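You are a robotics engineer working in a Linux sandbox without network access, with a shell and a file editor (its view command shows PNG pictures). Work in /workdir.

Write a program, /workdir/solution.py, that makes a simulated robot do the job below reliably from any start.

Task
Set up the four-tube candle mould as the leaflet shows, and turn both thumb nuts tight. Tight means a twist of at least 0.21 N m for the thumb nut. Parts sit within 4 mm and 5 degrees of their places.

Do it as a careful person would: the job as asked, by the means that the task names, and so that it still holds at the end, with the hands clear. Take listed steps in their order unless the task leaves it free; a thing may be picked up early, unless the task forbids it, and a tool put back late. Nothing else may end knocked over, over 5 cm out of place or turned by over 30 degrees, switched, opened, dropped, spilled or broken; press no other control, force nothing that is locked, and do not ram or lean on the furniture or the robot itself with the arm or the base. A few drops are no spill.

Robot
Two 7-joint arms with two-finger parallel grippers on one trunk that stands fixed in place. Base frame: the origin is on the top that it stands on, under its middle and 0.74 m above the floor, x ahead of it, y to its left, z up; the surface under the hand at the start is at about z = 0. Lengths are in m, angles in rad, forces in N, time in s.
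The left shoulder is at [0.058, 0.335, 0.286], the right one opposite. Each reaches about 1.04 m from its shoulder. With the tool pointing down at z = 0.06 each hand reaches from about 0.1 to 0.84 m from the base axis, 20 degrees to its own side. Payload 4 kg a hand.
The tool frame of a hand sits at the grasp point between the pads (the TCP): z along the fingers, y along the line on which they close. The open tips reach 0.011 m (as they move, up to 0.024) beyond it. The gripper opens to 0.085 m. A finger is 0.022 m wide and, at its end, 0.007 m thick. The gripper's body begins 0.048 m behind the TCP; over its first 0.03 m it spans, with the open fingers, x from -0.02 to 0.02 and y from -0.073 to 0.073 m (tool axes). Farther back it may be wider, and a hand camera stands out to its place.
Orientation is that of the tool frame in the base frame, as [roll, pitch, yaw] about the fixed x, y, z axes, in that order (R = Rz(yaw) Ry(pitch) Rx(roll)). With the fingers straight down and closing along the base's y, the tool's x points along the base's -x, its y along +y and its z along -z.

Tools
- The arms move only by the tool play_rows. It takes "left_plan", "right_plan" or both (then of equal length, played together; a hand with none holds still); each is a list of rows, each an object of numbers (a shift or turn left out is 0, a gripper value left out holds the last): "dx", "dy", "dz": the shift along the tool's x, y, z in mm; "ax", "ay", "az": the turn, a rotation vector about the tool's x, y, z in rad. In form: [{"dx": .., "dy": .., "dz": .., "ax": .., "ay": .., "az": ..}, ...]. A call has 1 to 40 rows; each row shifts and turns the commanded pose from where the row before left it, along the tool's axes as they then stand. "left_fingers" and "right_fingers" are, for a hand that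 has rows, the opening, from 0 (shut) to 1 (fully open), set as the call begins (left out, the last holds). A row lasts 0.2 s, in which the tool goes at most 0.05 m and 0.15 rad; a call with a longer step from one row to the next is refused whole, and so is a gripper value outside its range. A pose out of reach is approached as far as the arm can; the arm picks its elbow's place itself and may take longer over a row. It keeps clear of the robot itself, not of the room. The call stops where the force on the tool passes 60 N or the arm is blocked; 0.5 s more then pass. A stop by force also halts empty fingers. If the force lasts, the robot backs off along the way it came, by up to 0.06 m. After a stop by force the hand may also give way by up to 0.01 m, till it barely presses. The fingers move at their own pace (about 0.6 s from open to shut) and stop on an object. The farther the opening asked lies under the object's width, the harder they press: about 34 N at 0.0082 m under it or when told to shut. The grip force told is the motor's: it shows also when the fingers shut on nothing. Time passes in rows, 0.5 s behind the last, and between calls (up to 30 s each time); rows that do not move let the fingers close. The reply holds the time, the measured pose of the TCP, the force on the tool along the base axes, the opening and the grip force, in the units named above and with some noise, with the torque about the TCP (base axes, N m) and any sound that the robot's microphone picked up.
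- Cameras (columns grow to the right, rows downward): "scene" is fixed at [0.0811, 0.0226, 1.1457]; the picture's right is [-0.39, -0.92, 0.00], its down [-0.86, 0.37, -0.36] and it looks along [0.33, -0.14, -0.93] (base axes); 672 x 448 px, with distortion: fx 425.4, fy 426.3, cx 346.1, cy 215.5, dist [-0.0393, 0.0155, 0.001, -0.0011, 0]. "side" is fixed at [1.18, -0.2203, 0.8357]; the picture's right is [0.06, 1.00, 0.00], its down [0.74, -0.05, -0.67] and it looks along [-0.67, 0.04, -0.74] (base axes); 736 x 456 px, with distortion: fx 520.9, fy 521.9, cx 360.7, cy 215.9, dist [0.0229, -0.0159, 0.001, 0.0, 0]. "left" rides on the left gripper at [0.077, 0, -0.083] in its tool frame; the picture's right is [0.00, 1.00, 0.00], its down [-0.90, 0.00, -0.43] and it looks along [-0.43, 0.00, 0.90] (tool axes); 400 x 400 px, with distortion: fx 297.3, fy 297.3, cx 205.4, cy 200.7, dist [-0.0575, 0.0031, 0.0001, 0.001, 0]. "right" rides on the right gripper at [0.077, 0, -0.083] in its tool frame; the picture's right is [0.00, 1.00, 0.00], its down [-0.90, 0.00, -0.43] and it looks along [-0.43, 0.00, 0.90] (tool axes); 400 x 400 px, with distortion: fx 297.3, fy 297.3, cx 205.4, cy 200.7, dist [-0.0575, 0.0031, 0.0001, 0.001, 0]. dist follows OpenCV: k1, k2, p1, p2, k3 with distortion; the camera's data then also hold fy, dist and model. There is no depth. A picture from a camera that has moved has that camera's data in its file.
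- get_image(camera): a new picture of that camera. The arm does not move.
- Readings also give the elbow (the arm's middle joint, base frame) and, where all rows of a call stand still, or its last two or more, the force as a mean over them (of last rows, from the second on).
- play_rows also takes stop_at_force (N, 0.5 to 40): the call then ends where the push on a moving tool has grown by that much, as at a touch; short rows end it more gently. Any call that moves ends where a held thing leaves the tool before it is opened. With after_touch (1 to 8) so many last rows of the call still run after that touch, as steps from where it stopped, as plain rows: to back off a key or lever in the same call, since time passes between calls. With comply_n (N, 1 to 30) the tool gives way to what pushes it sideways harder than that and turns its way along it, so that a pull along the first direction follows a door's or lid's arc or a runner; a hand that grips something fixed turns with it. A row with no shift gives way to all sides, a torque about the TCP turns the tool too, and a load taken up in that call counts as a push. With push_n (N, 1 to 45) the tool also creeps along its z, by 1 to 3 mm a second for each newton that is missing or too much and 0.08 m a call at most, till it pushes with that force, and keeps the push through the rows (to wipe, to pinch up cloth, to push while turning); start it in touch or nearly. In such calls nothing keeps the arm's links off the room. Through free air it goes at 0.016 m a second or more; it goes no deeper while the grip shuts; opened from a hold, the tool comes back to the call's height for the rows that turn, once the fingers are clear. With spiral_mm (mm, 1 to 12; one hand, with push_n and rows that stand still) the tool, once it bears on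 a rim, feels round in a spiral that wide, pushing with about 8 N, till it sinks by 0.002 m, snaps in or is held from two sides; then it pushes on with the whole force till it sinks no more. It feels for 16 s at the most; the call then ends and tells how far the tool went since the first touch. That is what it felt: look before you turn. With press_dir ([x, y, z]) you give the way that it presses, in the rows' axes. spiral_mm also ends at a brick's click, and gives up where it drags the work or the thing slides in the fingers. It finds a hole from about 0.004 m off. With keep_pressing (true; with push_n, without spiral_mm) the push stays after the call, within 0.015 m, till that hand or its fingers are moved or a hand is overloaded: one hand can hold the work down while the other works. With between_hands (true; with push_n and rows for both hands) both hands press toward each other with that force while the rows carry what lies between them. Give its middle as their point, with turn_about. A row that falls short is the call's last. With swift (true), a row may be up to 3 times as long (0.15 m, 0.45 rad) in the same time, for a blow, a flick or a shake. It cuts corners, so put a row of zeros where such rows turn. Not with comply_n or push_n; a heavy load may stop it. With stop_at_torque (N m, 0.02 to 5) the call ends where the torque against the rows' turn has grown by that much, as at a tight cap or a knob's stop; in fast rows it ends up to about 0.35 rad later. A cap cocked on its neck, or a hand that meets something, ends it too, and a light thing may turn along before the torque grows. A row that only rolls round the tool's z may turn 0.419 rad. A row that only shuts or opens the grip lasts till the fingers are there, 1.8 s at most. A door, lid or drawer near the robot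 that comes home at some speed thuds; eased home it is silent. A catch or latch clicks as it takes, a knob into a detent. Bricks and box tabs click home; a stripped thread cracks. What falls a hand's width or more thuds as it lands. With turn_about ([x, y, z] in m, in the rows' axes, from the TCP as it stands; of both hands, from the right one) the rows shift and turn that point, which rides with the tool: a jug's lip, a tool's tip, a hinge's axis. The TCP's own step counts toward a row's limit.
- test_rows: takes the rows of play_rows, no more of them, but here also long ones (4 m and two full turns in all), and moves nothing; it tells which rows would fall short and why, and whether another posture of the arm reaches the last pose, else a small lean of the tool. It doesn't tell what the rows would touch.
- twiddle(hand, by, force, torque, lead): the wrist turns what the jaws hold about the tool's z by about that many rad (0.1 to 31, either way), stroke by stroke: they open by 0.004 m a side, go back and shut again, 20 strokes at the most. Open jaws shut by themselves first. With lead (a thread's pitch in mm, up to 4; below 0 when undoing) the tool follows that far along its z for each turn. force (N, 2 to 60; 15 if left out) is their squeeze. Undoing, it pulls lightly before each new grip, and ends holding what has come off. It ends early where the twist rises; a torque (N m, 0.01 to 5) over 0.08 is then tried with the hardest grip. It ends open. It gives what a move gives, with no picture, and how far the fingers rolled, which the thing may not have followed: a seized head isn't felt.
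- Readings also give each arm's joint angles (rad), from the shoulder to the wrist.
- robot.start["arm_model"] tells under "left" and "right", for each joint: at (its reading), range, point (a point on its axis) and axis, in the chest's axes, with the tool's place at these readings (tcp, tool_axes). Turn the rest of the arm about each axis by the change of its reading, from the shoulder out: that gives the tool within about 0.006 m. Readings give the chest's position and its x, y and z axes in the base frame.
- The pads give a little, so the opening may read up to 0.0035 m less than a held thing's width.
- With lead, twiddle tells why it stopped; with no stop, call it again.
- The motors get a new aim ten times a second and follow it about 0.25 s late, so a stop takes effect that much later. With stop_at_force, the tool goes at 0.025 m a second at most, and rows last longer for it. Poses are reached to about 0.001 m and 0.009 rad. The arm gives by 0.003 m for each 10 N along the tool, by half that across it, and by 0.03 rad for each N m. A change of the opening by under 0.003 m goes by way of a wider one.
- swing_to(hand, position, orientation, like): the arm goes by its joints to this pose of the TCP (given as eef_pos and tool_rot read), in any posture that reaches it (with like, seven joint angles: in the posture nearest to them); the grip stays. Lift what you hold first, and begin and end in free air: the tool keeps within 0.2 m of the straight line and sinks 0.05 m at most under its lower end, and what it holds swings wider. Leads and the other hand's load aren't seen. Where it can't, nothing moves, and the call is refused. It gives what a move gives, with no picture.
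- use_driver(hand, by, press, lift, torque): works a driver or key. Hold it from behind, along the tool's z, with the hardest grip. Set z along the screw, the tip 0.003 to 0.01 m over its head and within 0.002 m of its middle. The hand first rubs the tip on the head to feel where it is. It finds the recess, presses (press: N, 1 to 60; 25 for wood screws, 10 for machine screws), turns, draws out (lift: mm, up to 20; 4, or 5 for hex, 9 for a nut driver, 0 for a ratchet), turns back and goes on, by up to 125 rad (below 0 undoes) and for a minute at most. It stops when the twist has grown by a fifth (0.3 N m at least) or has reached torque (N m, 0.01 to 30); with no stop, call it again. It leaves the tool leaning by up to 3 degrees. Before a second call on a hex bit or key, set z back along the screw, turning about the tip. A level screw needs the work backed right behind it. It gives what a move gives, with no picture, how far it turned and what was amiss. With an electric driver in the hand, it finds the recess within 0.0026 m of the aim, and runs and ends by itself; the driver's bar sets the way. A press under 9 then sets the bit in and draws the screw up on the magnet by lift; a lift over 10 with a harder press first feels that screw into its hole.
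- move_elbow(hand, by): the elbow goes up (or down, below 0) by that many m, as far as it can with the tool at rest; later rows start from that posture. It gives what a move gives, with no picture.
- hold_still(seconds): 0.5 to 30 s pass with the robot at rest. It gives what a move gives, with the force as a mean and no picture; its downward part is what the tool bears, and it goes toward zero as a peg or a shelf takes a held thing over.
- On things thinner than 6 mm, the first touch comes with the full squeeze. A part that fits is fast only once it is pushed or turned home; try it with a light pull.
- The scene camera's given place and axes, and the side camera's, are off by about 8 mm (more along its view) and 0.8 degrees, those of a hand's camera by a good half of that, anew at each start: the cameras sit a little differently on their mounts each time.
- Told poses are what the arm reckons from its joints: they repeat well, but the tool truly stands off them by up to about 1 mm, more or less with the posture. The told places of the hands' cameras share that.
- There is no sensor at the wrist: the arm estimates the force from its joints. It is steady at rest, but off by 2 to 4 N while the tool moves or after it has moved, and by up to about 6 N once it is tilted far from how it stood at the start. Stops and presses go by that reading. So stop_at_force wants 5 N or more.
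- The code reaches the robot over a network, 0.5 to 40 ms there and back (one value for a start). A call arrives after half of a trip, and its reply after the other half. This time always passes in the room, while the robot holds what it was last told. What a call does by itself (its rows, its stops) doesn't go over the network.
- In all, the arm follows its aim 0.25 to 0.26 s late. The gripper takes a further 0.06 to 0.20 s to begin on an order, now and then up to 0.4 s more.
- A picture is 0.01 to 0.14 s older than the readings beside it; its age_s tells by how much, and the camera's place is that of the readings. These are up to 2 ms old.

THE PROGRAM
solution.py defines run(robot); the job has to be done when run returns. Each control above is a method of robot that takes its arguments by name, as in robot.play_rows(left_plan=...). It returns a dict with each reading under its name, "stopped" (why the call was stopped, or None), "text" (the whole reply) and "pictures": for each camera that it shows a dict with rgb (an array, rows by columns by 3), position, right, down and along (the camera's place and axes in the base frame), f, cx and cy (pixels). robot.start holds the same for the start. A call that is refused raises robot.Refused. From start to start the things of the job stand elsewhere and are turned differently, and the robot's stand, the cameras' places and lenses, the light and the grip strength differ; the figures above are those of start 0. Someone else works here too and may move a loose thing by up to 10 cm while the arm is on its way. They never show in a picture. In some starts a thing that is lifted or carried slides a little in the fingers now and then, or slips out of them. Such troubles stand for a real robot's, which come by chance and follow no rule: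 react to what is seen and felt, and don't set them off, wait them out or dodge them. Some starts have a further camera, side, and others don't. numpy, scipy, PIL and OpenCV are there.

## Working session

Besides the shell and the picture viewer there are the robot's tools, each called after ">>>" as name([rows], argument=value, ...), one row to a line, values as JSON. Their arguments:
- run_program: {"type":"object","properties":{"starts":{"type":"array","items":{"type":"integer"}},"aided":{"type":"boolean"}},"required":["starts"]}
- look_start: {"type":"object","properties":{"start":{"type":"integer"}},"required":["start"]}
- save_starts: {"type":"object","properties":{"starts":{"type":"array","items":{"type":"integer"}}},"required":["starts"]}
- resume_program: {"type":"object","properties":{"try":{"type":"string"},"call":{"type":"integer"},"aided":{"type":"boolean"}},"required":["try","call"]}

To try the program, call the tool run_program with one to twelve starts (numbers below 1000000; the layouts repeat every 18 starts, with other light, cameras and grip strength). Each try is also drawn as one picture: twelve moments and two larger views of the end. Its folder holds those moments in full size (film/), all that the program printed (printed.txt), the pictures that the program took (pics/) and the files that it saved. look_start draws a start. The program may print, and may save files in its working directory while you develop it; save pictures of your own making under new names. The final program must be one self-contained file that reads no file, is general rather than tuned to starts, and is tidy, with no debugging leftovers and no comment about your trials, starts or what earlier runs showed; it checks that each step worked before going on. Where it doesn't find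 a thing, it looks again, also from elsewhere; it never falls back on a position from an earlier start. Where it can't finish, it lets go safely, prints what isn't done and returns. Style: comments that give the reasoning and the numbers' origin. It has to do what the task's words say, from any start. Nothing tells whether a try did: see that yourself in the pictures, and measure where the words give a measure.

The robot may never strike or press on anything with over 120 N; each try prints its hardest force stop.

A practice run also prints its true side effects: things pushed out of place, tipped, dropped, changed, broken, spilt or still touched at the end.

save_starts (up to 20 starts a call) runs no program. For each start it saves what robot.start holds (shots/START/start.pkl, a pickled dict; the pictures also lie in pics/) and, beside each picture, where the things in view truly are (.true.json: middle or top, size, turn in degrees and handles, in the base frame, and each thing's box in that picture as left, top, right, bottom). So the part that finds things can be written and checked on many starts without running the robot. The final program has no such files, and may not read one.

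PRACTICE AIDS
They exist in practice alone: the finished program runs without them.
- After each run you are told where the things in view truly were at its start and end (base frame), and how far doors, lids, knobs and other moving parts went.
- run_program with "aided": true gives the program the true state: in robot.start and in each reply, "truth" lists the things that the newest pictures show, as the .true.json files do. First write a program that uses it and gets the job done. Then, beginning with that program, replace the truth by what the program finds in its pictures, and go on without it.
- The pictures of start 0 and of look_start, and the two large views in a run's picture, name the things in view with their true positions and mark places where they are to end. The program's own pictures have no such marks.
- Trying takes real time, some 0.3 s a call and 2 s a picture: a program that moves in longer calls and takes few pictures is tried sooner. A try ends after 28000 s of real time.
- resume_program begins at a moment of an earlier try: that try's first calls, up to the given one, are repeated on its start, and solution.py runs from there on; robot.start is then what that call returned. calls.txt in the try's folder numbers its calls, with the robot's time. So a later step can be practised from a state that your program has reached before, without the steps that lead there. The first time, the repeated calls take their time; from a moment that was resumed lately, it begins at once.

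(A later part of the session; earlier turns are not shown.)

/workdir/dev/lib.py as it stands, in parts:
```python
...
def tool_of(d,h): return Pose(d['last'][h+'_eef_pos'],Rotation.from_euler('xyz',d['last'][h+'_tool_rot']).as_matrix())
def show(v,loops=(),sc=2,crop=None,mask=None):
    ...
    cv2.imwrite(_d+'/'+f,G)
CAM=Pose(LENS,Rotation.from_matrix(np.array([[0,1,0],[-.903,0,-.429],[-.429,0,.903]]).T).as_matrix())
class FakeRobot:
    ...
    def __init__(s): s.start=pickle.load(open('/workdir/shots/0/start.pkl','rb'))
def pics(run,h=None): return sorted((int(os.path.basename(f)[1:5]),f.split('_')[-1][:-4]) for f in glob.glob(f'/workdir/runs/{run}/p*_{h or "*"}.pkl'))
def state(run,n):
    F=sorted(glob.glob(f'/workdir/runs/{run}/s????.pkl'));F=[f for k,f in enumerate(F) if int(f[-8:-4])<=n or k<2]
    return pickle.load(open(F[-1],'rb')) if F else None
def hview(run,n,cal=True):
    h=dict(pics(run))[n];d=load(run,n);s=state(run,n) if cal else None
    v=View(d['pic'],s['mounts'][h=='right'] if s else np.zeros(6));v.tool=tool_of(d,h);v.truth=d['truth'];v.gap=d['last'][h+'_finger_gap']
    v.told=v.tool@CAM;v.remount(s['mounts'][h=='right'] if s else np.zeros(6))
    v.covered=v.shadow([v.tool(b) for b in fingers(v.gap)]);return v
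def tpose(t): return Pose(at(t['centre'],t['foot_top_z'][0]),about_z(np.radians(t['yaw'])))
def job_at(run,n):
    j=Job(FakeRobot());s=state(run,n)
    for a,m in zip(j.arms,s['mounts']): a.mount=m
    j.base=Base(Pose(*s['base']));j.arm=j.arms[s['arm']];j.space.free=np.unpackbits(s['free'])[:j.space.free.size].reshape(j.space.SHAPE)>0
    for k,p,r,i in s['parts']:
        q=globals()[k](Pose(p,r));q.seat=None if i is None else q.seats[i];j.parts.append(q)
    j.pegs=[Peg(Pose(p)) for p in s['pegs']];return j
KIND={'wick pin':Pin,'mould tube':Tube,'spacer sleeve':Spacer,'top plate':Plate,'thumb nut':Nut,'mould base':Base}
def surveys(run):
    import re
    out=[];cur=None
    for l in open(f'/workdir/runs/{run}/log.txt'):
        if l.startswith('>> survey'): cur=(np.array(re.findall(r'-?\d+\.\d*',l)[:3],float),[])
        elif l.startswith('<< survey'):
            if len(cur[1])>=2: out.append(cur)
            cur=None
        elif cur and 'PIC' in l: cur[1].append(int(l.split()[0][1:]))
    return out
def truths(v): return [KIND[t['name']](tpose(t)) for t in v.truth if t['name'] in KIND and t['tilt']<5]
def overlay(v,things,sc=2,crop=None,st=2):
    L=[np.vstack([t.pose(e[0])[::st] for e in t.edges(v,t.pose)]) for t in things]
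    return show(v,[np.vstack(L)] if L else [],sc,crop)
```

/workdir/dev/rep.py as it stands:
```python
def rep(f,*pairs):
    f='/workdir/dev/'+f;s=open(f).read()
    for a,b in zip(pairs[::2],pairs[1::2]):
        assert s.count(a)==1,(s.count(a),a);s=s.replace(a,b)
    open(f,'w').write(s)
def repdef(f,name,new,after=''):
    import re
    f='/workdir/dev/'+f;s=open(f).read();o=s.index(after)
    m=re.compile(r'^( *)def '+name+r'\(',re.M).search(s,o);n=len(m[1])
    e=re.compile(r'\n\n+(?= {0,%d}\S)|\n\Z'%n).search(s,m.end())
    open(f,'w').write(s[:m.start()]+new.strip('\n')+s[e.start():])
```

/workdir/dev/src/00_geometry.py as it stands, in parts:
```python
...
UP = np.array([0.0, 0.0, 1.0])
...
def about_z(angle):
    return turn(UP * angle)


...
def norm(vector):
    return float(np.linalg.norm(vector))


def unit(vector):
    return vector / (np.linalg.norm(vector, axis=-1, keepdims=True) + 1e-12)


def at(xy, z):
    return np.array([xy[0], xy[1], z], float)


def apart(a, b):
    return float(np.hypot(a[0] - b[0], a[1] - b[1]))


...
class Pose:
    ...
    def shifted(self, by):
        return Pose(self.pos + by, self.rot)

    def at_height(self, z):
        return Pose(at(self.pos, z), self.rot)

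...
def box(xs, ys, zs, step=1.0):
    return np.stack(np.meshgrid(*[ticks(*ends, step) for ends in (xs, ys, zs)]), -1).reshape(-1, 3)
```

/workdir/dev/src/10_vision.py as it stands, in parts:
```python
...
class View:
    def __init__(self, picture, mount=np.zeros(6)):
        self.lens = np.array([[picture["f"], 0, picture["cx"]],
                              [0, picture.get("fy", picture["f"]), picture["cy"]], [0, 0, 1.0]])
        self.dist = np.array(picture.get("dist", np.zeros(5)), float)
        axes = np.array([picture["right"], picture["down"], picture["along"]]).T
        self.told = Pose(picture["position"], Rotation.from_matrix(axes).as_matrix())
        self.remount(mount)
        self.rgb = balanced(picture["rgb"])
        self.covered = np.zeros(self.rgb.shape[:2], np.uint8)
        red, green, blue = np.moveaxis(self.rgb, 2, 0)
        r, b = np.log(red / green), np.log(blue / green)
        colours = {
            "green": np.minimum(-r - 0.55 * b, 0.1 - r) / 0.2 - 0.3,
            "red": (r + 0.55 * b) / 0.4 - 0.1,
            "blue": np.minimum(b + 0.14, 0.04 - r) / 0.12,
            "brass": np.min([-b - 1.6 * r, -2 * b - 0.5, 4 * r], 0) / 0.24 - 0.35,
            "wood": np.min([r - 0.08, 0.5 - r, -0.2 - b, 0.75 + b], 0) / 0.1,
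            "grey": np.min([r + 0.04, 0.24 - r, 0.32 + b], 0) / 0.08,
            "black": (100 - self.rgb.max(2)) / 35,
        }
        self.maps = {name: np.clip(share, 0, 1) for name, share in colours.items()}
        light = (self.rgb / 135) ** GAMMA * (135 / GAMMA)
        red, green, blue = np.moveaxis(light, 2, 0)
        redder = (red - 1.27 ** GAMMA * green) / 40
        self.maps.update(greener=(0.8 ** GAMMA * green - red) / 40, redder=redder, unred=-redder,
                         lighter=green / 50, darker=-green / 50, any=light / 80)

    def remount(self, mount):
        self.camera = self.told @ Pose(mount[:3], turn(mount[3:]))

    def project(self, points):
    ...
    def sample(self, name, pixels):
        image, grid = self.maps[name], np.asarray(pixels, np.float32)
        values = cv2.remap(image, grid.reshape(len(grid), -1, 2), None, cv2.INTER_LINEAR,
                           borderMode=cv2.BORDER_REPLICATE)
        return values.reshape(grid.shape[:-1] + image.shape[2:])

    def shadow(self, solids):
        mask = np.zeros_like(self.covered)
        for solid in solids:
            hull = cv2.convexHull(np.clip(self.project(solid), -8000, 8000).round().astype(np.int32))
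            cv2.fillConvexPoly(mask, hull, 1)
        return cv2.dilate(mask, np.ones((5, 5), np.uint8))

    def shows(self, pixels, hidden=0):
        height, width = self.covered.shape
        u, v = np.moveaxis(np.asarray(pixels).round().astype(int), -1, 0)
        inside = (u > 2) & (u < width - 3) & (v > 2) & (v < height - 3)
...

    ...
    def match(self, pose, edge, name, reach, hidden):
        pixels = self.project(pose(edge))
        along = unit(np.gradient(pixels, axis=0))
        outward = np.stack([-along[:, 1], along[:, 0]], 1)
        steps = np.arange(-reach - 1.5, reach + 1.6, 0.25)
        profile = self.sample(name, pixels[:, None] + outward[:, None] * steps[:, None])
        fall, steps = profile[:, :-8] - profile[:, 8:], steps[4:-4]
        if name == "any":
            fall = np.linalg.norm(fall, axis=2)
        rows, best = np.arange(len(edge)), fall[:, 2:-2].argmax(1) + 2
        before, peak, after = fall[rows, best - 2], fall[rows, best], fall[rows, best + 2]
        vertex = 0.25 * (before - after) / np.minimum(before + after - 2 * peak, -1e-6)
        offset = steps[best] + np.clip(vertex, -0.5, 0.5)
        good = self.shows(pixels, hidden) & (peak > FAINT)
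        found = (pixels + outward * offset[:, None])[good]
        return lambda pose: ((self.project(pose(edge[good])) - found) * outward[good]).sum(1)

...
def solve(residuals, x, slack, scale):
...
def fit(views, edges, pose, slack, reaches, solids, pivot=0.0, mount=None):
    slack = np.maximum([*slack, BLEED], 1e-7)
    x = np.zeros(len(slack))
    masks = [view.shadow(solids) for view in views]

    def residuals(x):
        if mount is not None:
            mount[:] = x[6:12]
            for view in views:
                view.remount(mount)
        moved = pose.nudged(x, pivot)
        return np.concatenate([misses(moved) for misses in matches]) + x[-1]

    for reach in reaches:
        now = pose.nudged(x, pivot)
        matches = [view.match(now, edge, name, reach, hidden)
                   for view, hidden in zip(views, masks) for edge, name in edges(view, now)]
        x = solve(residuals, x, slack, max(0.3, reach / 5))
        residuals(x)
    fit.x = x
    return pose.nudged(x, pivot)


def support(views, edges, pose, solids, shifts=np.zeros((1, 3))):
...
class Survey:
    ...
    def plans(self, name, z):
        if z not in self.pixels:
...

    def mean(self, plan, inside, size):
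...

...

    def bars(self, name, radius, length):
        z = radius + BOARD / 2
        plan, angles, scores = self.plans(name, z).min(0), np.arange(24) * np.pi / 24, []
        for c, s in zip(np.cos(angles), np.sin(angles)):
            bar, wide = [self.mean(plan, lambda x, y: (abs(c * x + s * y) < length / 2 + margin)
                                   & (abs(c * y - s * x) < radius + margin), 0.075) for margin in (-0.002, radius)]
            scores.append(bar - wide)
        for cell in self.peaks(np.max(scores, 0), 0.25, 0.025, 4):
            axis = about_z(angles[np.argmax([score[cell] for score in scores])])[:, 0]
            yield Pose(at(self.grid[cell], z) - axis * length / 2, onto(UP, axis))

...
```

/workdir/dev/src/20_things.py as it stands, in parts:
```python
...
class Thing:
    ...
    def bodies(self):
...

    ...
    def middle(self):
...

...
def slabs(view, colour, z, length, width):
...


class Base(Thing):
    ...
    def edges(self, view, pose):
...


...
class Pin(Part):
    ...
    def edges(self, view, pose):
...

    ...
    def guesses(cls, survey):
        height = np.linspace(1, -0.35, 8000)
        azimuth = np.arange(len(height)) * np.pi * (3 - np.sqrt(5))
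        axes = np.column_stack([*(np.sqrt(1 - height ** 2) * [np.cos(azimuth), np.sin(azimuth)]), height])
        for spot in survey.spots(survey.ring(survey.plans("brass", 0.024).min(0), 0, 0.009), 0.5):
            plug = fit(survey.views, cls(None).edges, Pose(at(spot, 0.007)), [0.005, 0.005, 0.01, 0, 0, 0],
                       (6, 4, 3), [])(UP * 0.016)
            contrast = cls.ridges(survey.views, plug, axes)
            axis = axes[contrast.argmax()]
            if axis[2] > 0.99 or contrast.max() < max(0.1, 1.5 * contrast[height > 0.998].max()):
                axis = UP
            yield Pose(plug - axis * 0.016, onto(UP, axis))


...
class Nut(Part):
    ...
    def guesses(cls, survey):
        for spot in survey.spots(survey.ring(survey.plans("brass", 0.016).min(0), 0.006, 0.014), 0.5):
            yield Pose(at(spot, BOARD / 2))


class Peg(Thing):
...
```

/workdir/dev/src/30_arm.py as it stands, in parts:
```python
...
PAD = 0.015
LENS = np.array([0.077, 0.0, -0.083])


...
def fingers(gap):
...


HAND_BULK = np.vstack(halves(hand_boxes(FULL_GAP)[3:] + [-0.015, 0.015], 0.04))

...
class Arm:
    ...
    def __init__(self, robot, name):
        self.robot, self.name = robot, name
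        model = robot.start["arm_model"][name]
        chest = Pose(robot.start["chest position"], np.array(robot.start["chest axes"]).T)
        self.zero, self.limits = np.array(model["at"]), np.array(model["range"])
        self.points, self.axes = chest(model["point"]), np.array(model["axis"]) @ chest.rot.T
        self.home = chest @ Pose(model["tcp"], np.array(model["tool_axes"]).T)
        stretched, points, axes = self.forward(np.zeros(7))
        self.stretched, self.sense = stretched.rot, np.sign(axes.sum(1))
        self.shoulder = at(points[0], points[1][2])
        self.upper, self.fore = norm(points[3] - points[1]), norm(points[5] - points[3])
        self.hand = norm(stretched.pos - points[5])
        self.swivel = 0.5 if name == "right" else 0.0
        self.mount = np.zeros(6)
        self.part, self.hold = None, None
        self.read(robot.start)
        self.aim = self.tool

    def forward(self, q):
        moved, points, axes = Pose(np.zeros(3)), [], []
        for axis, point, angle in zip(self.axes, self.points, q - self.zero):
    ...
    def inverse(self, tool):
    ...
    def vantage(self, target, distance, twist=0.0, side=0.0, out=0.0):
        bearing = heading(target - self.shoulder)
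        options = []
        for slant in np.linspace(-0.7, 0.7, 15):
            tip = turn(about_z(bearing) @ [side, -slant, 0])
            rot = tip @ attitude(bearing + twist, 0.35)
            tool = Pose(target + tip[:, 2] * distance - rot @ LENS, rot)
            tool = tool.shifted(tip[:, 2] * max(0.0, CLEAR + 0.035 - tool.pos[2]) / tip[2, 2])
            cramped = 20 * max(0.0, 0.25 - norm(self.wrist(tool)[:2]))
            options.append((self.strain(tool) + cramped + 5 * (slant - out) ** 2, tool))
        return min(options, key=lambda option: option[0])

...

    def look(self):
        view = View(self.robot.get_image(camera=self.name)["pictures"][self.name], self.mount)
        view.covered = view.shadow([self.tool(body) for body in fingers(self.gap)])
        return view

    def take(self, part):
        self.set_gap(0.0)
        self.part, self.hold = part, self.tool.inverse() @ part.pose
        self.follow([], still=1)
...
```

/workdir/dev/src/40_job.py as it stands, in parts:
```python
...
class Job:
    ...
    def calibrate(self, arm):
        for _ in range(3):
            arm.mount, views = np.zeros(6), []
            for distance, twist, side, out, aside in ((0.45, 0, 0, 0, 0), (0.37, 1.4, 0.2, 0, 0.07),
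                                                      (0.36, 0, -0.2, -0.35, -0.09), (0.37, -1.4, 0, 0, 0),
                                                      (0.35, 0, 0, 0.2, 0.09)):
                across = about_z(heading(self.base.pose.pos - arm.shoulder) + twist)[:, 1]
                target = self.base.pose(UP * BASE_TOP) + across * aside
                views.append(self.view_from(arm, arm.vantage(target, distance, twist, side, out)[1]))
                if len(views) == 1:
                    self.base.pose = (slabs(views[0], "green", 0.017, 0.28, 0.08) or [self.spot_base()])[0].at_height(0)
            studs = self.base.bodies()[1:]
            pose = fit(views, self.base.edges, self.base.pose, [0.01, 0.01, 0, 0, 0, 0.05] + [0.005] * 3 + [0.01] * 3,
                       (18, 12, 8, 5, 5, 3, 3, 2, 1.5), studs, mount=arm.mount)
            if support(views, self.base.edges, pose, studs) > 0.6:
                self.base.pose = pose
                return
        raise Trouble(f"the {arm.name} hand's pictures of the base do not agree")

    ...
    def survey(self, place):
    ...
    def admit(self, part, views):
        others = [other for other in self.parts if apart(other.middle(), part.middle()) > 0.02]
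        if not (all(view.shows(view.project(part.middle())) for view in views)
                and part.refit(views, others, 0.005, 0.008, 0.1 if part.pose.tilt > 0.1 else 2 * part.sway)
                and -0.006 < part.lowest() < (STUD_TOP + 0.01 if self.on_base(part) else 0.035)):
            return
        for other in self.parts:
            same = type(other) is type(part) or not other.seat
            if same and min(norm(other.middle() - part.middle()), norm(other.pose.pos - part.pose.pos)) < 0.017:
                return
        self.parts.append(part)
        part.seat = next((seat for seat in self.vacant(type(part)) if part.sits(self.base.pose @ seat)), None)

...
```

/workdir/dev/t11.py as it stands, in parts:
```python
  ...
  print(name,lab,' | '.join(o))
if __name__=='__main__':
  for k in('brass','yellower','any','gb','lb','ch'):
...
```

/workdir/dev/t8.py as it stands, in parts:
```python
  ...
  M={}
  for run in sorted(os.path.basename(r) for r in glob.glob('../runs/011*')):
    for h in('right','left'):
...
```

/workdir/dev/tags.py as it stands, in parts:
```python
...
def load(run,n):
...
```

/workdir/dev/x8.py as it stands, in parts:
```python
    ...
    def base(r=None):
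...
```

```bash
cd /workdir/dev && python3 - <<'E'
from rep import *
rep('src/10_vision.py','''    def __init__(self, picture, mount=np.zeros(6)):''','''    def __init__(self, picture):''',
'''        self.told = Pose(picture["position"], Rotation.from_matrix(axes).as_matrix())
        self.remount(mount)
''','''        self.told = self.camera = Pose(picture["position"], Rotation.from_matrix(axes).as_matrix())
        self.tool = None
''','''        return np.concatenate([misses(moved) for misses in matches]) + x[-1]''','''        return np.concatenate([misses(moved) for misses in matches] + [misses(tool) for tool, misses in pads]) + x[-1]''',
'''        x = solve(residuals''','''        pads = [(view.tool, view.match(view.tool, edge, "darker", 2 * reach - 1.5, None))
                for view in views for edge in PAD_EDGES if mount is not None]
        x = solve(residuals''','    fit.x = x\n','',
'''        good = self.shows(pixels, hidden) & (peak''','''        good = (hidden is None or self.shows(pixels, hidden)) & (peak''')
rep('src/30_arm.py','''HAND_BULK =''','''PAD_EDGES = [(np.linspace(*ends, 8) * [1, side, 1])[::side] for side in (1, -1) for ends in (
    ((0.011, 0.0443, -0.013), (0.011, 0.0443, 0.009)),
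    ((0.008, 0.04275, 0.0113), (-0.008, 0.04275, 0.0113)),
    ((-0.011, 0.04275, 0.009), (-0.011, 0.04275, -0.013)))]
HAND_BULK =''','''        self.aim = self.tool

''','''        self.aim = self.tool
        self.lens = self.tool.inverse() @ View(robot.start["pictures"][name]).told

''','rot @ LENS','rot @ self.lens.pos','LENS = np.array([0.077, 0.0, -0.083])\n','')
repdef('src/30_arm.py','look','''
    def look(self):
        view = View(self.robot.get_image(camera=self.name)["pictures"][self.name])
        view.tool, view.told = self.tool, self.tool @ self.lens
        view.remount(self.mount)
        view.covered = view.shadow([self.tool(body) for body in fingers(self.gap)])
        return view
''')
repdef('lib.py','hview','''
def hview(run,n,cal=True):
    h=dict(pics(run))[n];d=load(run,n)
    v=View(d['pic']);v.tool=tool_of(d,h);v.truth=d['truth'];v.gap=d['last'][h+'_finger_gap'];v.n=n;v.h=h
    v.told=v.tool@CAM;v.remount(mount_of(run,h) if cal else np.zeros(6))
    v.covered=v.shadow([v.tool(b) for b in fingers(v.gap)]);return v
_MC={}
def mount_of(run,h):
    if (run,h) not in _MC:
        V=[hview(run,n,False) for n,_ in pics(run,h)[:5]]
        b=Base(slabs(V[0],'green',.017,.28,.08)[0].at_height(0));m=np.zeros(6);S=b.bodies()[1:]
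        p=fit(V,b.edges,b.pose,[0.01, 0.01, 0.0005, 0, 0, 0.05] + [0.005] * 3 + [0.01] * 3,(18, 14, 10, 7, 5, 3, 2, 1.5),S,mount=m)
        _MC[run,h]=m;_MC[run,h,'q']=(support(V,b.edges,p,S),np.median([np.median(abs(v.match(v.tool,e,'darker',4,None)(v.tool))) for v in V for e in PAD_EDGES]))
    return _MC[run,h]
def tpose(t): return Pose(at(t['centre'],t['foot_top_z'][0]),about_z(np.radians(t['yaw'])))
def job_at(run,n):
    j=Job(FakeRobot());s=state(run,n)
    for a,m in zip(j.arms,s['mounts']): a.mount=m
    j.base=Base(Pose(*s['base']));j.arm=j.arms[s['arm']];j.space.free=np.unpackbits(s['free'])[:j.space.free.size].reshape(j.space.SHAPE)>0
    for k,p,r,i in s['parts']:
        q=globals()[k](Pose(p,r));q.seat=None if i is None else q.seats[i];j.parts.append(q)
    j.pegs=[Peg(Pose(p)) for p in s['pegs']];return j
KIND={'wick pin':Pin,'mould tube':Tube,'spacer sleeve':Spacer,'top plate':Plate,'thumb nut':Nut,'mould base':Base}
def surveys(run):
    import re
    out=[];cur=None
    for l in open(f'/workdir/runs/{run}/log.txt'):
        if l.startswith('>> survey'): cur=(np.array(re.findall(r'-?\\d+\\.\\d*',l)[:3],float),[])
        elif l.startswith('<< survey'):
            if len(cur[1])>=2: out.append(cur)
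            cur=None
        elif cur and 'PIC' in l: cur[1].append(int(l.split()[0][1:]))
    return out
def truths(v): return [KIND[t['name']](tpose(t)) for t in v.truth if t['name'] in KIND and t['tilt']<5]
def overlay(v,things,sc=2,crop=None,st=2):
    L=[np.vstack([t.pose(e[0])[::st] for e in t.edges(v,t.pose)]) for t in things]
    return show(v,[np.vstack(L)] if L else [],sc,crop)
''')
rep('lib.py','Pose(LENS,','Pose([.077,0,-.083],')
repdef('src/20_things.py','refit','''
    def refit(self, views, others, sideways, heights=(0.0, 0.0), tilt=0.0):
        solids = [body for other in others if other is not self for body in other.bodies()]
        step = 1.8 * norm(self.middle() - views[0].camera.pos) / views[0].lens[0, 0]
        shifts = box((-sideways, sideways), (-sideways, sideways), np.divide(heights, 2.5), step) * [1, 1, 2.5]
        pose = self.pose.shifted(shifts[support(views, self.edges, self.pose, solids, shifts).argmax()])
        yaw = 0.0 if self.round and pose.tilt < 0.3 else 0.05
        slack = [0.003, 0.003, (heights[1] - heights[0]) / 4, tilt, tilt, yaw]
        reaches = (5, 4, 3, 2, 1.5) if tilt or yaw else (1.5, 1.5, 1.0)
        pose = fit(views, self.edges, pose, slack, reaches, solids, self.length / 2)
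        self.score = support(views, self.edges, pose, solids)[0]
        if self.score > 0.45:
            self.pose = pose
        return self.score > 0.45
''')
rep('src/20_things.py','survey.plans("brass", 0.024).min(0), 0, 0.009), 0.5)','survey.plans("brass", 0.024).mean(0), 0, 0.013), 0.22)','survey.plans("brass", 0.016).min(0), 0.006, 0.014), 0.5)','survey.plans("brass", 0.016).mean(0), 0.006, 0.014), 0.22)',
'''            plug = fit(survey.views, cls(None).edges, Pose(at(spot, 0.007)), [0.005, 0.005, 0.01, 0, 0, 0],
                       (6, 4, 3), [])(UP * 0.016)
''','''            plug = survey.middle_of("brass", at(spot, 0.024), 0.02)
''')
rep('src/10_vision.py','''    def bars(self''','''    def middle_of(self, name, point, radius):
        normal, right = np.eye(3) * 1e-4, point * 1e-4
        for view in self.views:
            patch = box((-radius, radius), (-radius, radius), (0, 0), self.CELL) + point
            share = view.sample(name, view.project(patch)) + 1e-3
            ray = unit(share @ patch / share.sum() - view.camera.pos)
            across = (np.eye(3) - np.outer(ray, ray)) * share.mean() ** 2
            normal, right = normal + across, right + across @ view.camera.pos
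        return np.linalg.solve(normal, right)

    def bars(self''')
rep('src/40_job.py','''[0.01, 0.01, 0, 0, 0, 0.05] + [0.005] * 3 + [0.01] * 3,
                       (18, 12, 8, 5, 5, 3, 3, 2, 1.5)''','''[0.01, 0.01, 0.0005, 0, 0, 0.05] + [0.005] * 3 + [0.01] * 3,
                       (18, 14, 10, 7, 5, 3, 2, 1.5)''','''studs) > 0.6:
                self.base.pose = pose''','''studs)[0] > 0.7:
                self.base.pose = pose.at_height(0)''',
'part.refit(views, others, 0.005, 0.008, 0.1 if part.pose.tilt > 0.1 else 2 * part.sway)','part.refit(views, others, 0.006, (-0.009, 0.009), 0.1 * (part.pose.tilt > 0.1))')
E
cat > t19.py <<'E'
# replay the surveys of runs
from lib import *
def replay(run,p,N,verbose=False):
    j=job_at(run,N[0]);j.parts=[q for q in j.parts if q.seat];V=[hview(run,n) for n in N[-2:]];j.views_of=lambda p:V;log=[]
    ad=j.admit
    def admit(part,views):
        part.score=-1;ad(part,views);log.append(part)
    j.admit=admit;j.survey(p);return j,V,log
if __name__=='__main__':
  G={}
  for run in sorted(os.path.basename(r) for a in sys.argv[1:] for r in glob.glob('../runs/'+a+'*')):
    last=None
    for p,N in surveys(run):
        j,V,log=replay(run,p,N);T=[t for t in V[1].truth if t['name'] in KIND and t['name']!='mould base'];hit=set()
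        for q in log+[q for q in j.parts if q not in log]:
            c=[(norm(q.middle()-t['centre']),k) for k,t in enumerate(T) if KIND[t['name']] is type(q)];d,k=min(c,default=(1,0))
            dt=abs(np.degrees(q.pose.tilt)-T[k]['tilt']) if c else 99;dt=min(dt,abs(180-np.degrees(q.pose.tilt)-T[k]['tilt'])) if c else 99
            ok=d<.009 and dt<10
            if q in j.parts:
                if ok:
                    hit.add(k)
                    if q in log: G.setdefault((q.name,q.pose.tilt>.1),[]).append([q.score,*(q.middle()-T[k]['centre'])*1e3,dt])
                else: print(run,N,'FALSE',q.name,q.middle()*1e3,'tilt %.0f q %.2f d %.0f'%(np.degrees(q.pose.tilt),q.score,d*1e3))
            elif not ok and q.score>.38 and not any(apart(o.pose.pos,q.pose.pos)<.012 and o.score>q.score for o in j.parts if hasattr(o,'score')): G.setdefault(('near miss '+q.name,q.pose.tilt>.1),[]).append([q.score,0,0,0,0])
        for k,t in enumerate(T):
            if k not in hit and apart(t['centre'],p)<.2 and all(v.shows(v.project(t['centre'])) for v in V):
                print(run,N,'MISSED',t['name'],t['centre'],t['tilt'],[(q.name[:5],round(float(q.score),2),round(np.degrees(q.pose.tilt))) for q in log if min(apart(q.middle(),t['centre']),apart(q.pose.pos,t['centre']))<.03])
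  for k,g in sorted(G.items()): g=np.array(g);print(k[0],'lying' if k[1] else '',len(g),'q',np.percentile(g[:,0],[0,10,50,100]),g[:,1:].mean(0),g[:,1:].std(0))
E
OMP_NUM_THREADS=1 python3 t19.py 015; python3 - <<'E'
from lib import *
import lib
for r in('015_start0','015_start10','015_start122','014_start103'):
  for h in('left','right'): print(mount_of(r,h)*1e3,lib._MC[r,h,'q'])
E
```

```text
015_start0 [29, 31] FALSE tube [205.17 247.67  57.78] tilt 0 q 0.48 d 761
015_start0 [29, 31] MISSED spacer sleeve [0.206, 0.247, 0.068] 0 [('tube', 0.48, 0), ('space', 0.94, 0)]
015_start0 [104, 106] FALSE tube [270.25 -92.42  33.38] tilt 89 q 0.52 d 482
015_start0 [104, 106] FALSE tube [240.12 -77.5   25.36] tilt 91 q 0.55 d 516
015_start0 [111, 113] FALSE tube [205.05 248.08  58.22] tilt 0 q 0.46 d 761
015_start0 [111, 113] MISSED spacer sleeve [0.206, 0.247, 0.068] 0 [('tube', 0.46, 0), ('space', 0.94, 0)]
015_start0 [119, 121] FALSE tube [ 379.37 -198.57    9.97] tilt 88 q 0.54 d 339
015_start0 [123, 125] FALSE tube [269.33 -96.04  28.99] tilt 86 q 0.49 d 481
015_start0 [123, 125] FALSE tube [241.12 -77.68  25.16] tilt 90 q 0.52 d 515
015_start0 [127, 129] FALSE tube [ 398.26 -210.64   15.07] tilt 89 q 0.61 d 316
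015_start0 [127, 129] FALSE spacer sleeve [294.55 147.48  31.88] tilt 89 q 0.47 d 138
015_start0 [135, 137] FALSE tube [ 328.96 -218.04   57.46] tilt 0 q 0.49 d 372
015_start0 [139, 141] FALSE wick pin [ 753.68 -125.9    80.17] tilt 22 q 0.49 d 21
[  0.54  -0.8    0.14 -12.22   0.59   3.12] (array([0.92]), np.float64(0.1339927054941232))
[ 2.09  1.32 -1.16 -3.66  4.37  2.61] (array([0.94]), np.float64(0.09967857599255012))
[ 1.49 -3.22  5.52 -3.4  -1.7  -1.72] (array([0.93]), np.float64(0.10552752949293047))
[ 3.71  5.41  5.83 -4.53 -7.4  -4.38] (array([0.94]), np.float64(0.0794933382421398))
[ 3.69 -0.16 -2.6   1.49 -5.69 -2.16] (array([0.94]), np.float64(0.12448628060515954))
[-0.55  5.52  6.78  0.63 -1.22 -5.13] (array([0.89]), np.float64(0.1624023783951571))
[-5.51 -0.1  -1.42 -3.25 -4.51 -2.38] (array([0.94]), np.float64(0.13100593909615482))
[ 1.87 -0.99 -4.13 -4.1  -0.32 -1.  ] (array([0.94]), np.float64(0.11655008792871913))Traceback (most recent call last):
  File "/workdir/dev/t19.py", line 14, in <module>
    j,V,log=replay(run,p,N);T=[t for t in V[1].truth if t['name'] in KIND and t['name']!='mould base'];hit=set()
            ~~~~~~^^^^^^^^^
  File "/workdir/dev/t19.py", line 8, in replay
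    j.admit=admit;j.survey(p);return j,V,log
                  ~~~~~~~~^^^
  File "/workdir/dev/src/40_job.py", line 106, in survey
    self.track_base(views)
    ~~~~~~~~~~~~~~~^^^^^^^
  File "/workdir/dev/src/40_job.py", line 95, in track_base
    found = self.base.refit(views, [], 0.01, guesses=guesses)
TypeError: Thing.refit() got an unexpected keyword argument 'guesses'
```

```bash
cd /workdir/dev && wc -l src/* && cat src/00_geometry.py src/10_vision.py
```

```text
  107 src/00_geometry.py
  258 src/10_vision.py
  214 src/20_things.py
  232 src/30_arm.py
  335 src/40_job.py
 1146 total
import cv2
import numpy as np
from scipy.spatial.transform import Rotation

UP = np.array([0.0, 0.0, 1.0])


def turn(rotvec):
    return cv2.Rodrigues(np.asarray(rotvec, float))[0]


def turn_of(matrix):
    return Rotation.from_matrix(matrix).as_rotvec()


def about_z(angle):
    return turn(UP * angle)


def heading(vector):
    return float(np.arctan2(vector[1], vector[0]))


def wrap(angle, period=2 * np.pi):
    return (angle + period / 2) % period - period / 2


def norm(vector):
    return float(np.linalg.norm(vector))


def unit(vector):
    return vector / (np.linalg.norm(vector, axis=-1, keepdims=True) + 1e-12)


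def at(xy, z):
    return np.array([xy[0], xy[1], z], float)


def apart(a, b):
    return float(np.hypot(a[0] - b[0], a[1] - b[1]))


def onto(a, b):
    axis = np.cross(a, b)
    return turn(unit(axis) * np.arctan2(norm(axis), a @ b))


def attitude(azimuth, lean=0.0):
    return about_z(azimuth) @ turn([0, -lean, 0]) @ np.diag([1.0, -1.0, -1.0])


class Trouble(Exception):
    pass


class Pose:
    def __init__(self, pos, rot=np.eye(3)):
        self.pos, self.rot = np.array(pos, float), rot

    def __call__(self, points):
        return np.asarray(points) @ self.rot.T + self.pos

    def __matmul__(self, other):
        return Pose(self(other.pos), self.rot @ other.rot)

    def inverse(self):
        return Pose(-self.pos @ self.rot, self.rot.T)

    def shifted(self, by):
        return Pose(self.pos + by, self.rot)

    def at_height(self, z):
        return Pose(at(self.pos, z), self.rot)

    def nudged(self, by, pivot=0.0):
        rot = turn(by[3:6]) @ self.rot
        return Pose(self.pos + by[:3] + (self.axis - rot[:, 2]) * pivot, rot)

    @property
    def axis(self):
        return self.rot[:, 2]

    @property
    def tilt(self):
        return float(np.arccos(np.clip(self.rot[2, 2], -1, 1)))

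    @property
    def yaw(self):
        return heading(self.rot[:, 0])


def circle(radius, z, x=0.0, n=36):
    angle = np.arange(n) * 2 * np.pi / n
    return np.stack([x + radius * np.cos(angle), radius * np.sin(angle), np.full(n, z)], 1)


def ticks(low, high, step):
    return np.linspace(low, high, int(np.ceil((high - low) / step)) + 1)


def drum(radius, low, high, x=0.0):
    return np.vstack([circle(radius, z, x) for z in ticks(low, high, 0.01)])


def box(xs, ys, zs, step=1.0):
    return np.stack(np.meshgrid(*[ticks(*ends, step) for ends in (xs, ys, zs)]), -1).reshape(-1, 3)


GAMMA = 1.5
BLEED = 0.1
FAINT = 0.12
WOOD = np.array([172, 135, 87], np.float32)


def balanced(rgb):
    rgb = cv2.GaussianBlur(np.asarray(rgb, np.float32), (0, 0), 0.6) + 6
    pixels = rgb[::3, ::3].reshape(-1, 3)
    red, green, blue = np.log(pixels / WOOD).T
    wood = pixels[(abs(red - green) < 0.14) & (abs(blue - green) < 0.15) & (abs(green) < 0.6)]
    return rgb * WOOD / np.median(wood, 0) if len(wood) > 0.03 * len(pixels) else rgb


class View:
    def __init__(self, picture):
        self.lens = np.array([[picture["f"], 0, picture["cx"]],
                              [0, picture.get("fy", picture["f"]), picture["cy"]], [0, 0, 1.0]])
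        self.dist = np.array(picture.get("dist", np.zeros(5)), float)
        axes = np.array([picture["right"], picture["down"], picture["along"]]).T
        self.told = self.camera = Pose(picture["position"], Rotation.from_matrix(axes).as_matrix())
        self.tool = None
        self.rgb = balanced(picture["rgb"])
        self.covered = np.zeros(self.rgb.shape[:2], np.uint8)
        red, green, blue = np.moveaxis(self.rgb, 2, 0)
        r, b = np.log(red / green), np.log(blue / green)
        colours = {
            "green": np.minimum(-r - 0.55 * b, 0.1 - r) / 0.2 - 0.3,
            "red": (r + 0.55 * b) / 0.4 - 0.1,
            "blue": np.minimum(b + 0.14, 0.04 - r) / 0.12,
            "brass": np.min([-b - 1.6 * r, -2 * b - 0.5, 4 * r], 0) / 0.24 - 0.35,
            "wood": np.min([r - 0.08, 0.5 - r, -0.2 - b, 0.75 + b], 0) / 0.1,
            "grey": np.min([r + 0.04, 0.24 - r, 0.32 + b], 0) / 0.08,
            "black": (100 - self.rgb.max(2)) / 35,
        }
        self.maps = {name: np.clip(share, 0, 1) for name, share in colours.items()}
        light = (self.rgb / 135) ** GAMMA * (135 / GAMMA)
        red, green, blue = np.moveaxis(light, 2, 0)
        redder = (red - 1.27 ** GAMMA * green) / 40
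        self.maps.update(greener=(0.8 ** GAMMA * green - red) / 40, redder=redder, unred=-redder,
                         lighter=green / 50, darker=-green / 50, any=light / 80)

    def remount(self, mount):
        self.camera = self.told @ Pose(mount[:3], turn(mount[3:]))

    def project(self, points):
        local = (np.asarray(points) - self.camera.pos) @ self.camera.rot
        depth = np.maximum(local[..., 2], 1e-3)
        x, y = local[..., 0] / depth, local[..., 1] / depth
        k1, k2, p1, p2, k3 = self.dist
        rr = np.minimum(x * x + y * y, 1.5)
        gain = 1 + rr * (k1 + rr * (k2 + rr * k3)) + 2 * np.clip(p1 * y + p2 * x, -0.01, 0.01)
        return np.stack([x * gain + p2 * rr, y * gain + p1 * rr], -1) * np.diag(self.lens)[:2] + self.lens[:2, 2]

    def on_level(self, pixels, z):
        flat = cv2.undistortPoints(np.asarray(pixels, float).reshape(-1, 1, 2), self.lens, self.dist)[:, 0]
        rays = unit(np.column_stack([flat, np.ones(len(flat))]) @ self.camera.rot.T)
        return self.camera.pos + rays * (z - self.camera.pos[2]) / np.minimum(rays[:, 2:], -0.05)

    def sample(self, name, pixels):
        image, grid = self.maps[name], np.asarray(pixels, np.float32)
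        values = cv2.remap(image, grid.reshape(len(grid), -1, 2), None, cv2.INTER_LINEAR,
                           borderMode=cv2.BORDER_REPLICATE)
        return values.reshape(grid.shape[:-1] + image.shape[2:])

    def shadow(self, solids):
        mask = np.zeros_like(self.covered)
        for solid in solids:
            hull = cv2.convexHull(np.clip(self.project(solid), -8000, 8000).round().astype(np.int32))
            cv2.fillConvexPoly(mask, hull, 1)
        return cv2.dilate(mask, np.ones((5, 5), np.uint8))

    def shows(self, pixels, hidden=0):
        height, width = self.covered.shape
        u, v = np.moveaxis(np.asarray(pixels).round().astype(int), -1, 0)
        inside = (u > 2) & (u < width - 3) & (v > 2) & (v < height - 3)
        return inside & ((self.covered | hidden)[v.clip(0, height - 1), u.clip(0, width - 1)] == 0)

    def outline(self, pose, solid):
        pixels = self.project(pose(solid)).astype(np.float32)
        hull = cv2.convexHull(pixels, clockwise=True, returnPoints=False)[:, 0]
        hull = np.append(hull, hull[0])
        way = np.append(0, np.cumsum(np.linalg.norm(np.diff(pixels[hull], axis=0), axis=1)))
        marks = np.linspace(0, way[-1], int(np.clip(way[-1] / 3, 24, 200)), endpoint=False)
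        return np.stack([np.interp(marks, way, coordinate) for coordinate in solid[hull].T], 1)

    def match(self, pose, edge, name, reach, hidden):
        pixels = self.project(pose(edge))
        along = unit(np.gradient(pixels, axis=0))
        outward = np.stack([-along[:, 1], along[:, 0]], 1)
        steps = np.arange(-reach - 1.5, reach + 1.6, 0.25)
        profile = self.sample(name, pixels[:, None] + outward[:, None] * steps[:, None])
        fall, steps = profile[:, :-8] - profile[:, 8:], steps[4:-4]
        if name == "any":
            fall = np.linalg.norm(fall, axis=2)
        rows, best = np.arange(len(edge)), fall[:, 2:-2].argmax(1) + 2
        before, peak, after = fall[rows, best - 2], fall[rows, best], fall[rows, best + 2]
        vertex = 0.25 * (before - after) / np.minimum(before + after - 2 * peak, -1e-6)
        offset = steps[best] + np.clip(vertex, -0.5, 0.5)
        good = (hidden is None or self.shows(pixels, hidden)) & (peak > FAINT)
        found = (pixels + outward * offset[:, None])[good]
        return lambda pose: ((self.project(pose(edge[good])) - found) * outward[good]).sum(1)

    def agreement(self, points, name, shifts, hidden):
        along = unit(np.gradient(self.project(points), axis=0))
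        outward = along[:, ::-1] * [-1, 1]
        pixels = self.project(points + shifts[:, None])
        across, beside = [self.sample(name, pixels - way) - self.sample(name, pixels + way) for way in (outward, along)]
        if name == "any":
            across, beside = np.linalg.norm(across, axis=2), np.linalg.norm(beside, axis=2)
        score = (across * abs(across) - beside ** 2) / (across ** 2 + beside ** 2 + FAINT ** 2)
        shown = self.shows(pixels, hidden)
        return np.array([(np.maximum(score, -0.3) * shown).sum(1), shown.sum(1)])

    def patches(self, name, z):
        mask = ((self.maps[name] > 0.5) & (self.covered == 0)).astype(np.uint8)
        mask = cv2.morphologyEx(mask, cv2.MORPH_CLOSE, np.ones((3, 3), np.uint8))
        for contour in cv2.findContours(mask, cv2.RETR_EXTERNAL, cv2.CHAIN_APPROX_NONE)[0]:
            if len(contour) >= 10:
                flat = self.on_level(contour, z)[:, :2].astype(np.float32)
                middle, (length, width), angle = cv2.minAreaRect(flat)
                if length < width:
                    length, width, angle = width, length, angle + 90
                yield length, width, cv2.contourArea(flat), Pose(at(middle, z), about_z(np.radians(angle)))


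def solve(residuals, x, slack, scale):
    for _ in range(2):
        now = residuals(x)
        jacobian = np.stack([(residuals(x + step) - now) * 1e3 for step in np.diag(slack) * 1e-3], 1)
        change = np.zeros(len(x))
        for _ in range(5):
            weight = 1 / (scale ** 2 + (now + jacobian @ change) ** 2 / 4)
            normal = jacobian.T @ (jacobian * weight[:, None]) + np.eye(len(x))
            change = -np.linalg.solve(normal, jacobian.T @ (weight * now) + x / slack)
        x = x + change * slack
    return x


def fit(views, edges, pose, slack, reaches, solids, pivot=0.0, mount=None):
    slack = np.maximum([*slack, BLEED], 1e-7)
    x = np.zeros(len(slack))
    masks = [view.shadow(solids) for view in views]

    def residuals(x):
        if mount is not None:
            mount[:] = x[6:12]
            for view in views:
                view.remount(mount)
        moved = pose.nudged(x, pivot)
        return np.concatenate([misses(moved) for misses in matches] + [misses(tool) for tool, misses in pads]) + x[-1]

    for reach in reaches:
        now = pose.nudged(x, pivot)
        matches = [view.match(now, edge, name, reach, hidden)
                   for view, hidden in zip(views, masks) for edge, name in edges(view, now)]
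        pads = [(view.tool, view.match(view.tool, edge, "darker", 2 * reach - 1.5, None))
                for view in views for edge in PAD_EDGES if mount is not None]
        x = solve(residuals, x, slack, max(0.3, reach / 5))
        residuals(x)
    return pose.nudged(x, pivot)


def support(views, edges, pose, solids, shifts=np.zeros((1, 3))):
    sums = {}
    for view in views:
        hidden = view.shadow(solids)
        for edge, name in edges(view, pose):
            agreement = view.agreement(pose(edge), name, shifts, hidden)
            for key in (view, name):
                sums[key] = sums.get(key, 0) + agreement
    scores = np.array([np.maximum(total, 0) / np.maximum(count, 8) for total, count in sums.values()])
    return np.sqrt(scores.min(0) * scores.mean(0))


class Survey:
    CELL, HALF = 0.0015, 0.27

    def __init__(self, views, middle):
        self.views = views
        span = np.arange(-self.HALF, self.HALF, self.CELL)
        self.grid = np.stack(np.meshgrid(span, span, [0.0]), -1)[:, :, 0] + at(middle, 0)
        self.pixels = {}

    def plans(self, name, z):
        if z not in self.pixels:
            self.pixels[z] = [view.project(self.grid + UP * z) for view in self.views]
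        return np.array([view.sample(name, pixels) * view.shows(pixels)
                         for view, pixels in zip(self.views, self.pixels[z])])

    def mean(self, plan, inside, size):
        span = np.arange(-int(size / self.CELL), int(size / self.CELL) + 1) * self.CELL
        kernel = inside(*np.meshgrid(span, span)).astype(np.float32)
        return cv2.filter2D(plan, -1, kernel / kernel.sum(), borderType=cv2.BORDER_CONSTANT)

    def ring(self, plan, inner, outer):
        return self.mean(plan, lambda x, y: (np.hypot(x, y) >= inner) & (np.hypot(x, y) <= outer), outer)

    def peaks(self, score, least, spacing, most=8):
        score = score.astype(np.float32)
        for _ in range(most):
            _, best, _, (column, row) = cv2.minMaxLoc(score)
            if best < least:
                return
            cv2.circle(score, (column, row), int(spacing / self.CELL), -np.inf, -1)
            yield row, column

    def spots(self, score, least, spacing=0.022):
        return [self.grid[cell] for cell in self.peaks(score, least, spacing)]

    def middle_of(self, name, point, radius):
        normal, right = np.eye(3) * 1e-4, point * 1e-4
        for view in self.views:
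            patch = box((-radius, radius), (-radius, radius), (0, 0), self.CELL) + point
            share = view.sample(name, view.project(patch)) + 1e-3
            ray = unit(share @ patch / share.sum() - view.camera.pos)
            across = (np.eye(3) - np.outer(ray, ray)) * share.mean() ** 2
            normal, right = normal + across, right + across @ view.camera.pos
        return np.linalg.solve(normal, right)

    def bars(self, name, radius, length):
        z = radius + BOARD / 2
        plan, angles, scores = self.plans(name, z).min(0), np.arange(24) * np.pi / 24, []
        for c, s in zip(np.cos(angles), np.sin(angles)):
            bar, wide = [self.mean(plan, lambda x, y: (abs(c * x + s * y) < length / 2 + margin)
                                   & (abs(c * y - s * x) < radius + margin), 0.075) for margin in (-0.002, radius)]
            scores.append(bar - wide)
        for cell in self.peaks(np.max(scores, 0), 0.25, 0.025, 4):
            axis = about_z(angles[np.argmax([score[cell] for score in scores])])[:, 0]
            yield Pose(at(self.grid[cell], z) - axis * length / 2, onto(UP, axis))

    def clearings(self, radius, liking):
        for name, z in (("wood", 0.0), ("blue", BOARD)):
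            bare = (cv2.blur(self.plans(name, z).max(0), (3, 3)) > 0.5).astype(np.uint8)
            room = cv2.distanceTransform(np.pad(bare, 1), cv2.DIST_L2, 3)[1:-1, 1:-1] * self.CELL
            for spot in self.spots(np.where(room > radius, room + liking, -1), -0.5, 0.08)[:5]:
                yield at(spot, z)


class Space:
    CELL, CORNER, SHAPE = 0.02, np.array([-0.3, -1.1, 0.01]), (75, 110, 15)

    def __init__(self):
        self.cells = np.moveaxis(np.indices(self.SHAPE), 0, -1) * self.CELL + self.CORNER
        self.free = np.zeros(self.SHAPE, bool)

    def carve(self, view):
        ground = np.max([view.maps[name] for name in ("wood", "blue", "green", "red", "brass")], 0) > 0.5
        size = int(0.07 * view.lens[0, 0] / view.camera.pos[2]) | 1
        other = cv2.medianBlur((~ground).astype(np.uint8), size)
        self.free |= view.shows(view.project(self.cells), other)

    def doubt(self, points):
        low = points[points[:, 2] < self.CELL * self.SHAPE[2]]
        cells = np.clip(((low - self.CORNER) / self.CELL).round().astype(int), 0, np.array(self.SHAPE) - 1)
        return (~self.free[tuple(cells.T)]).sum() / len(points)
```

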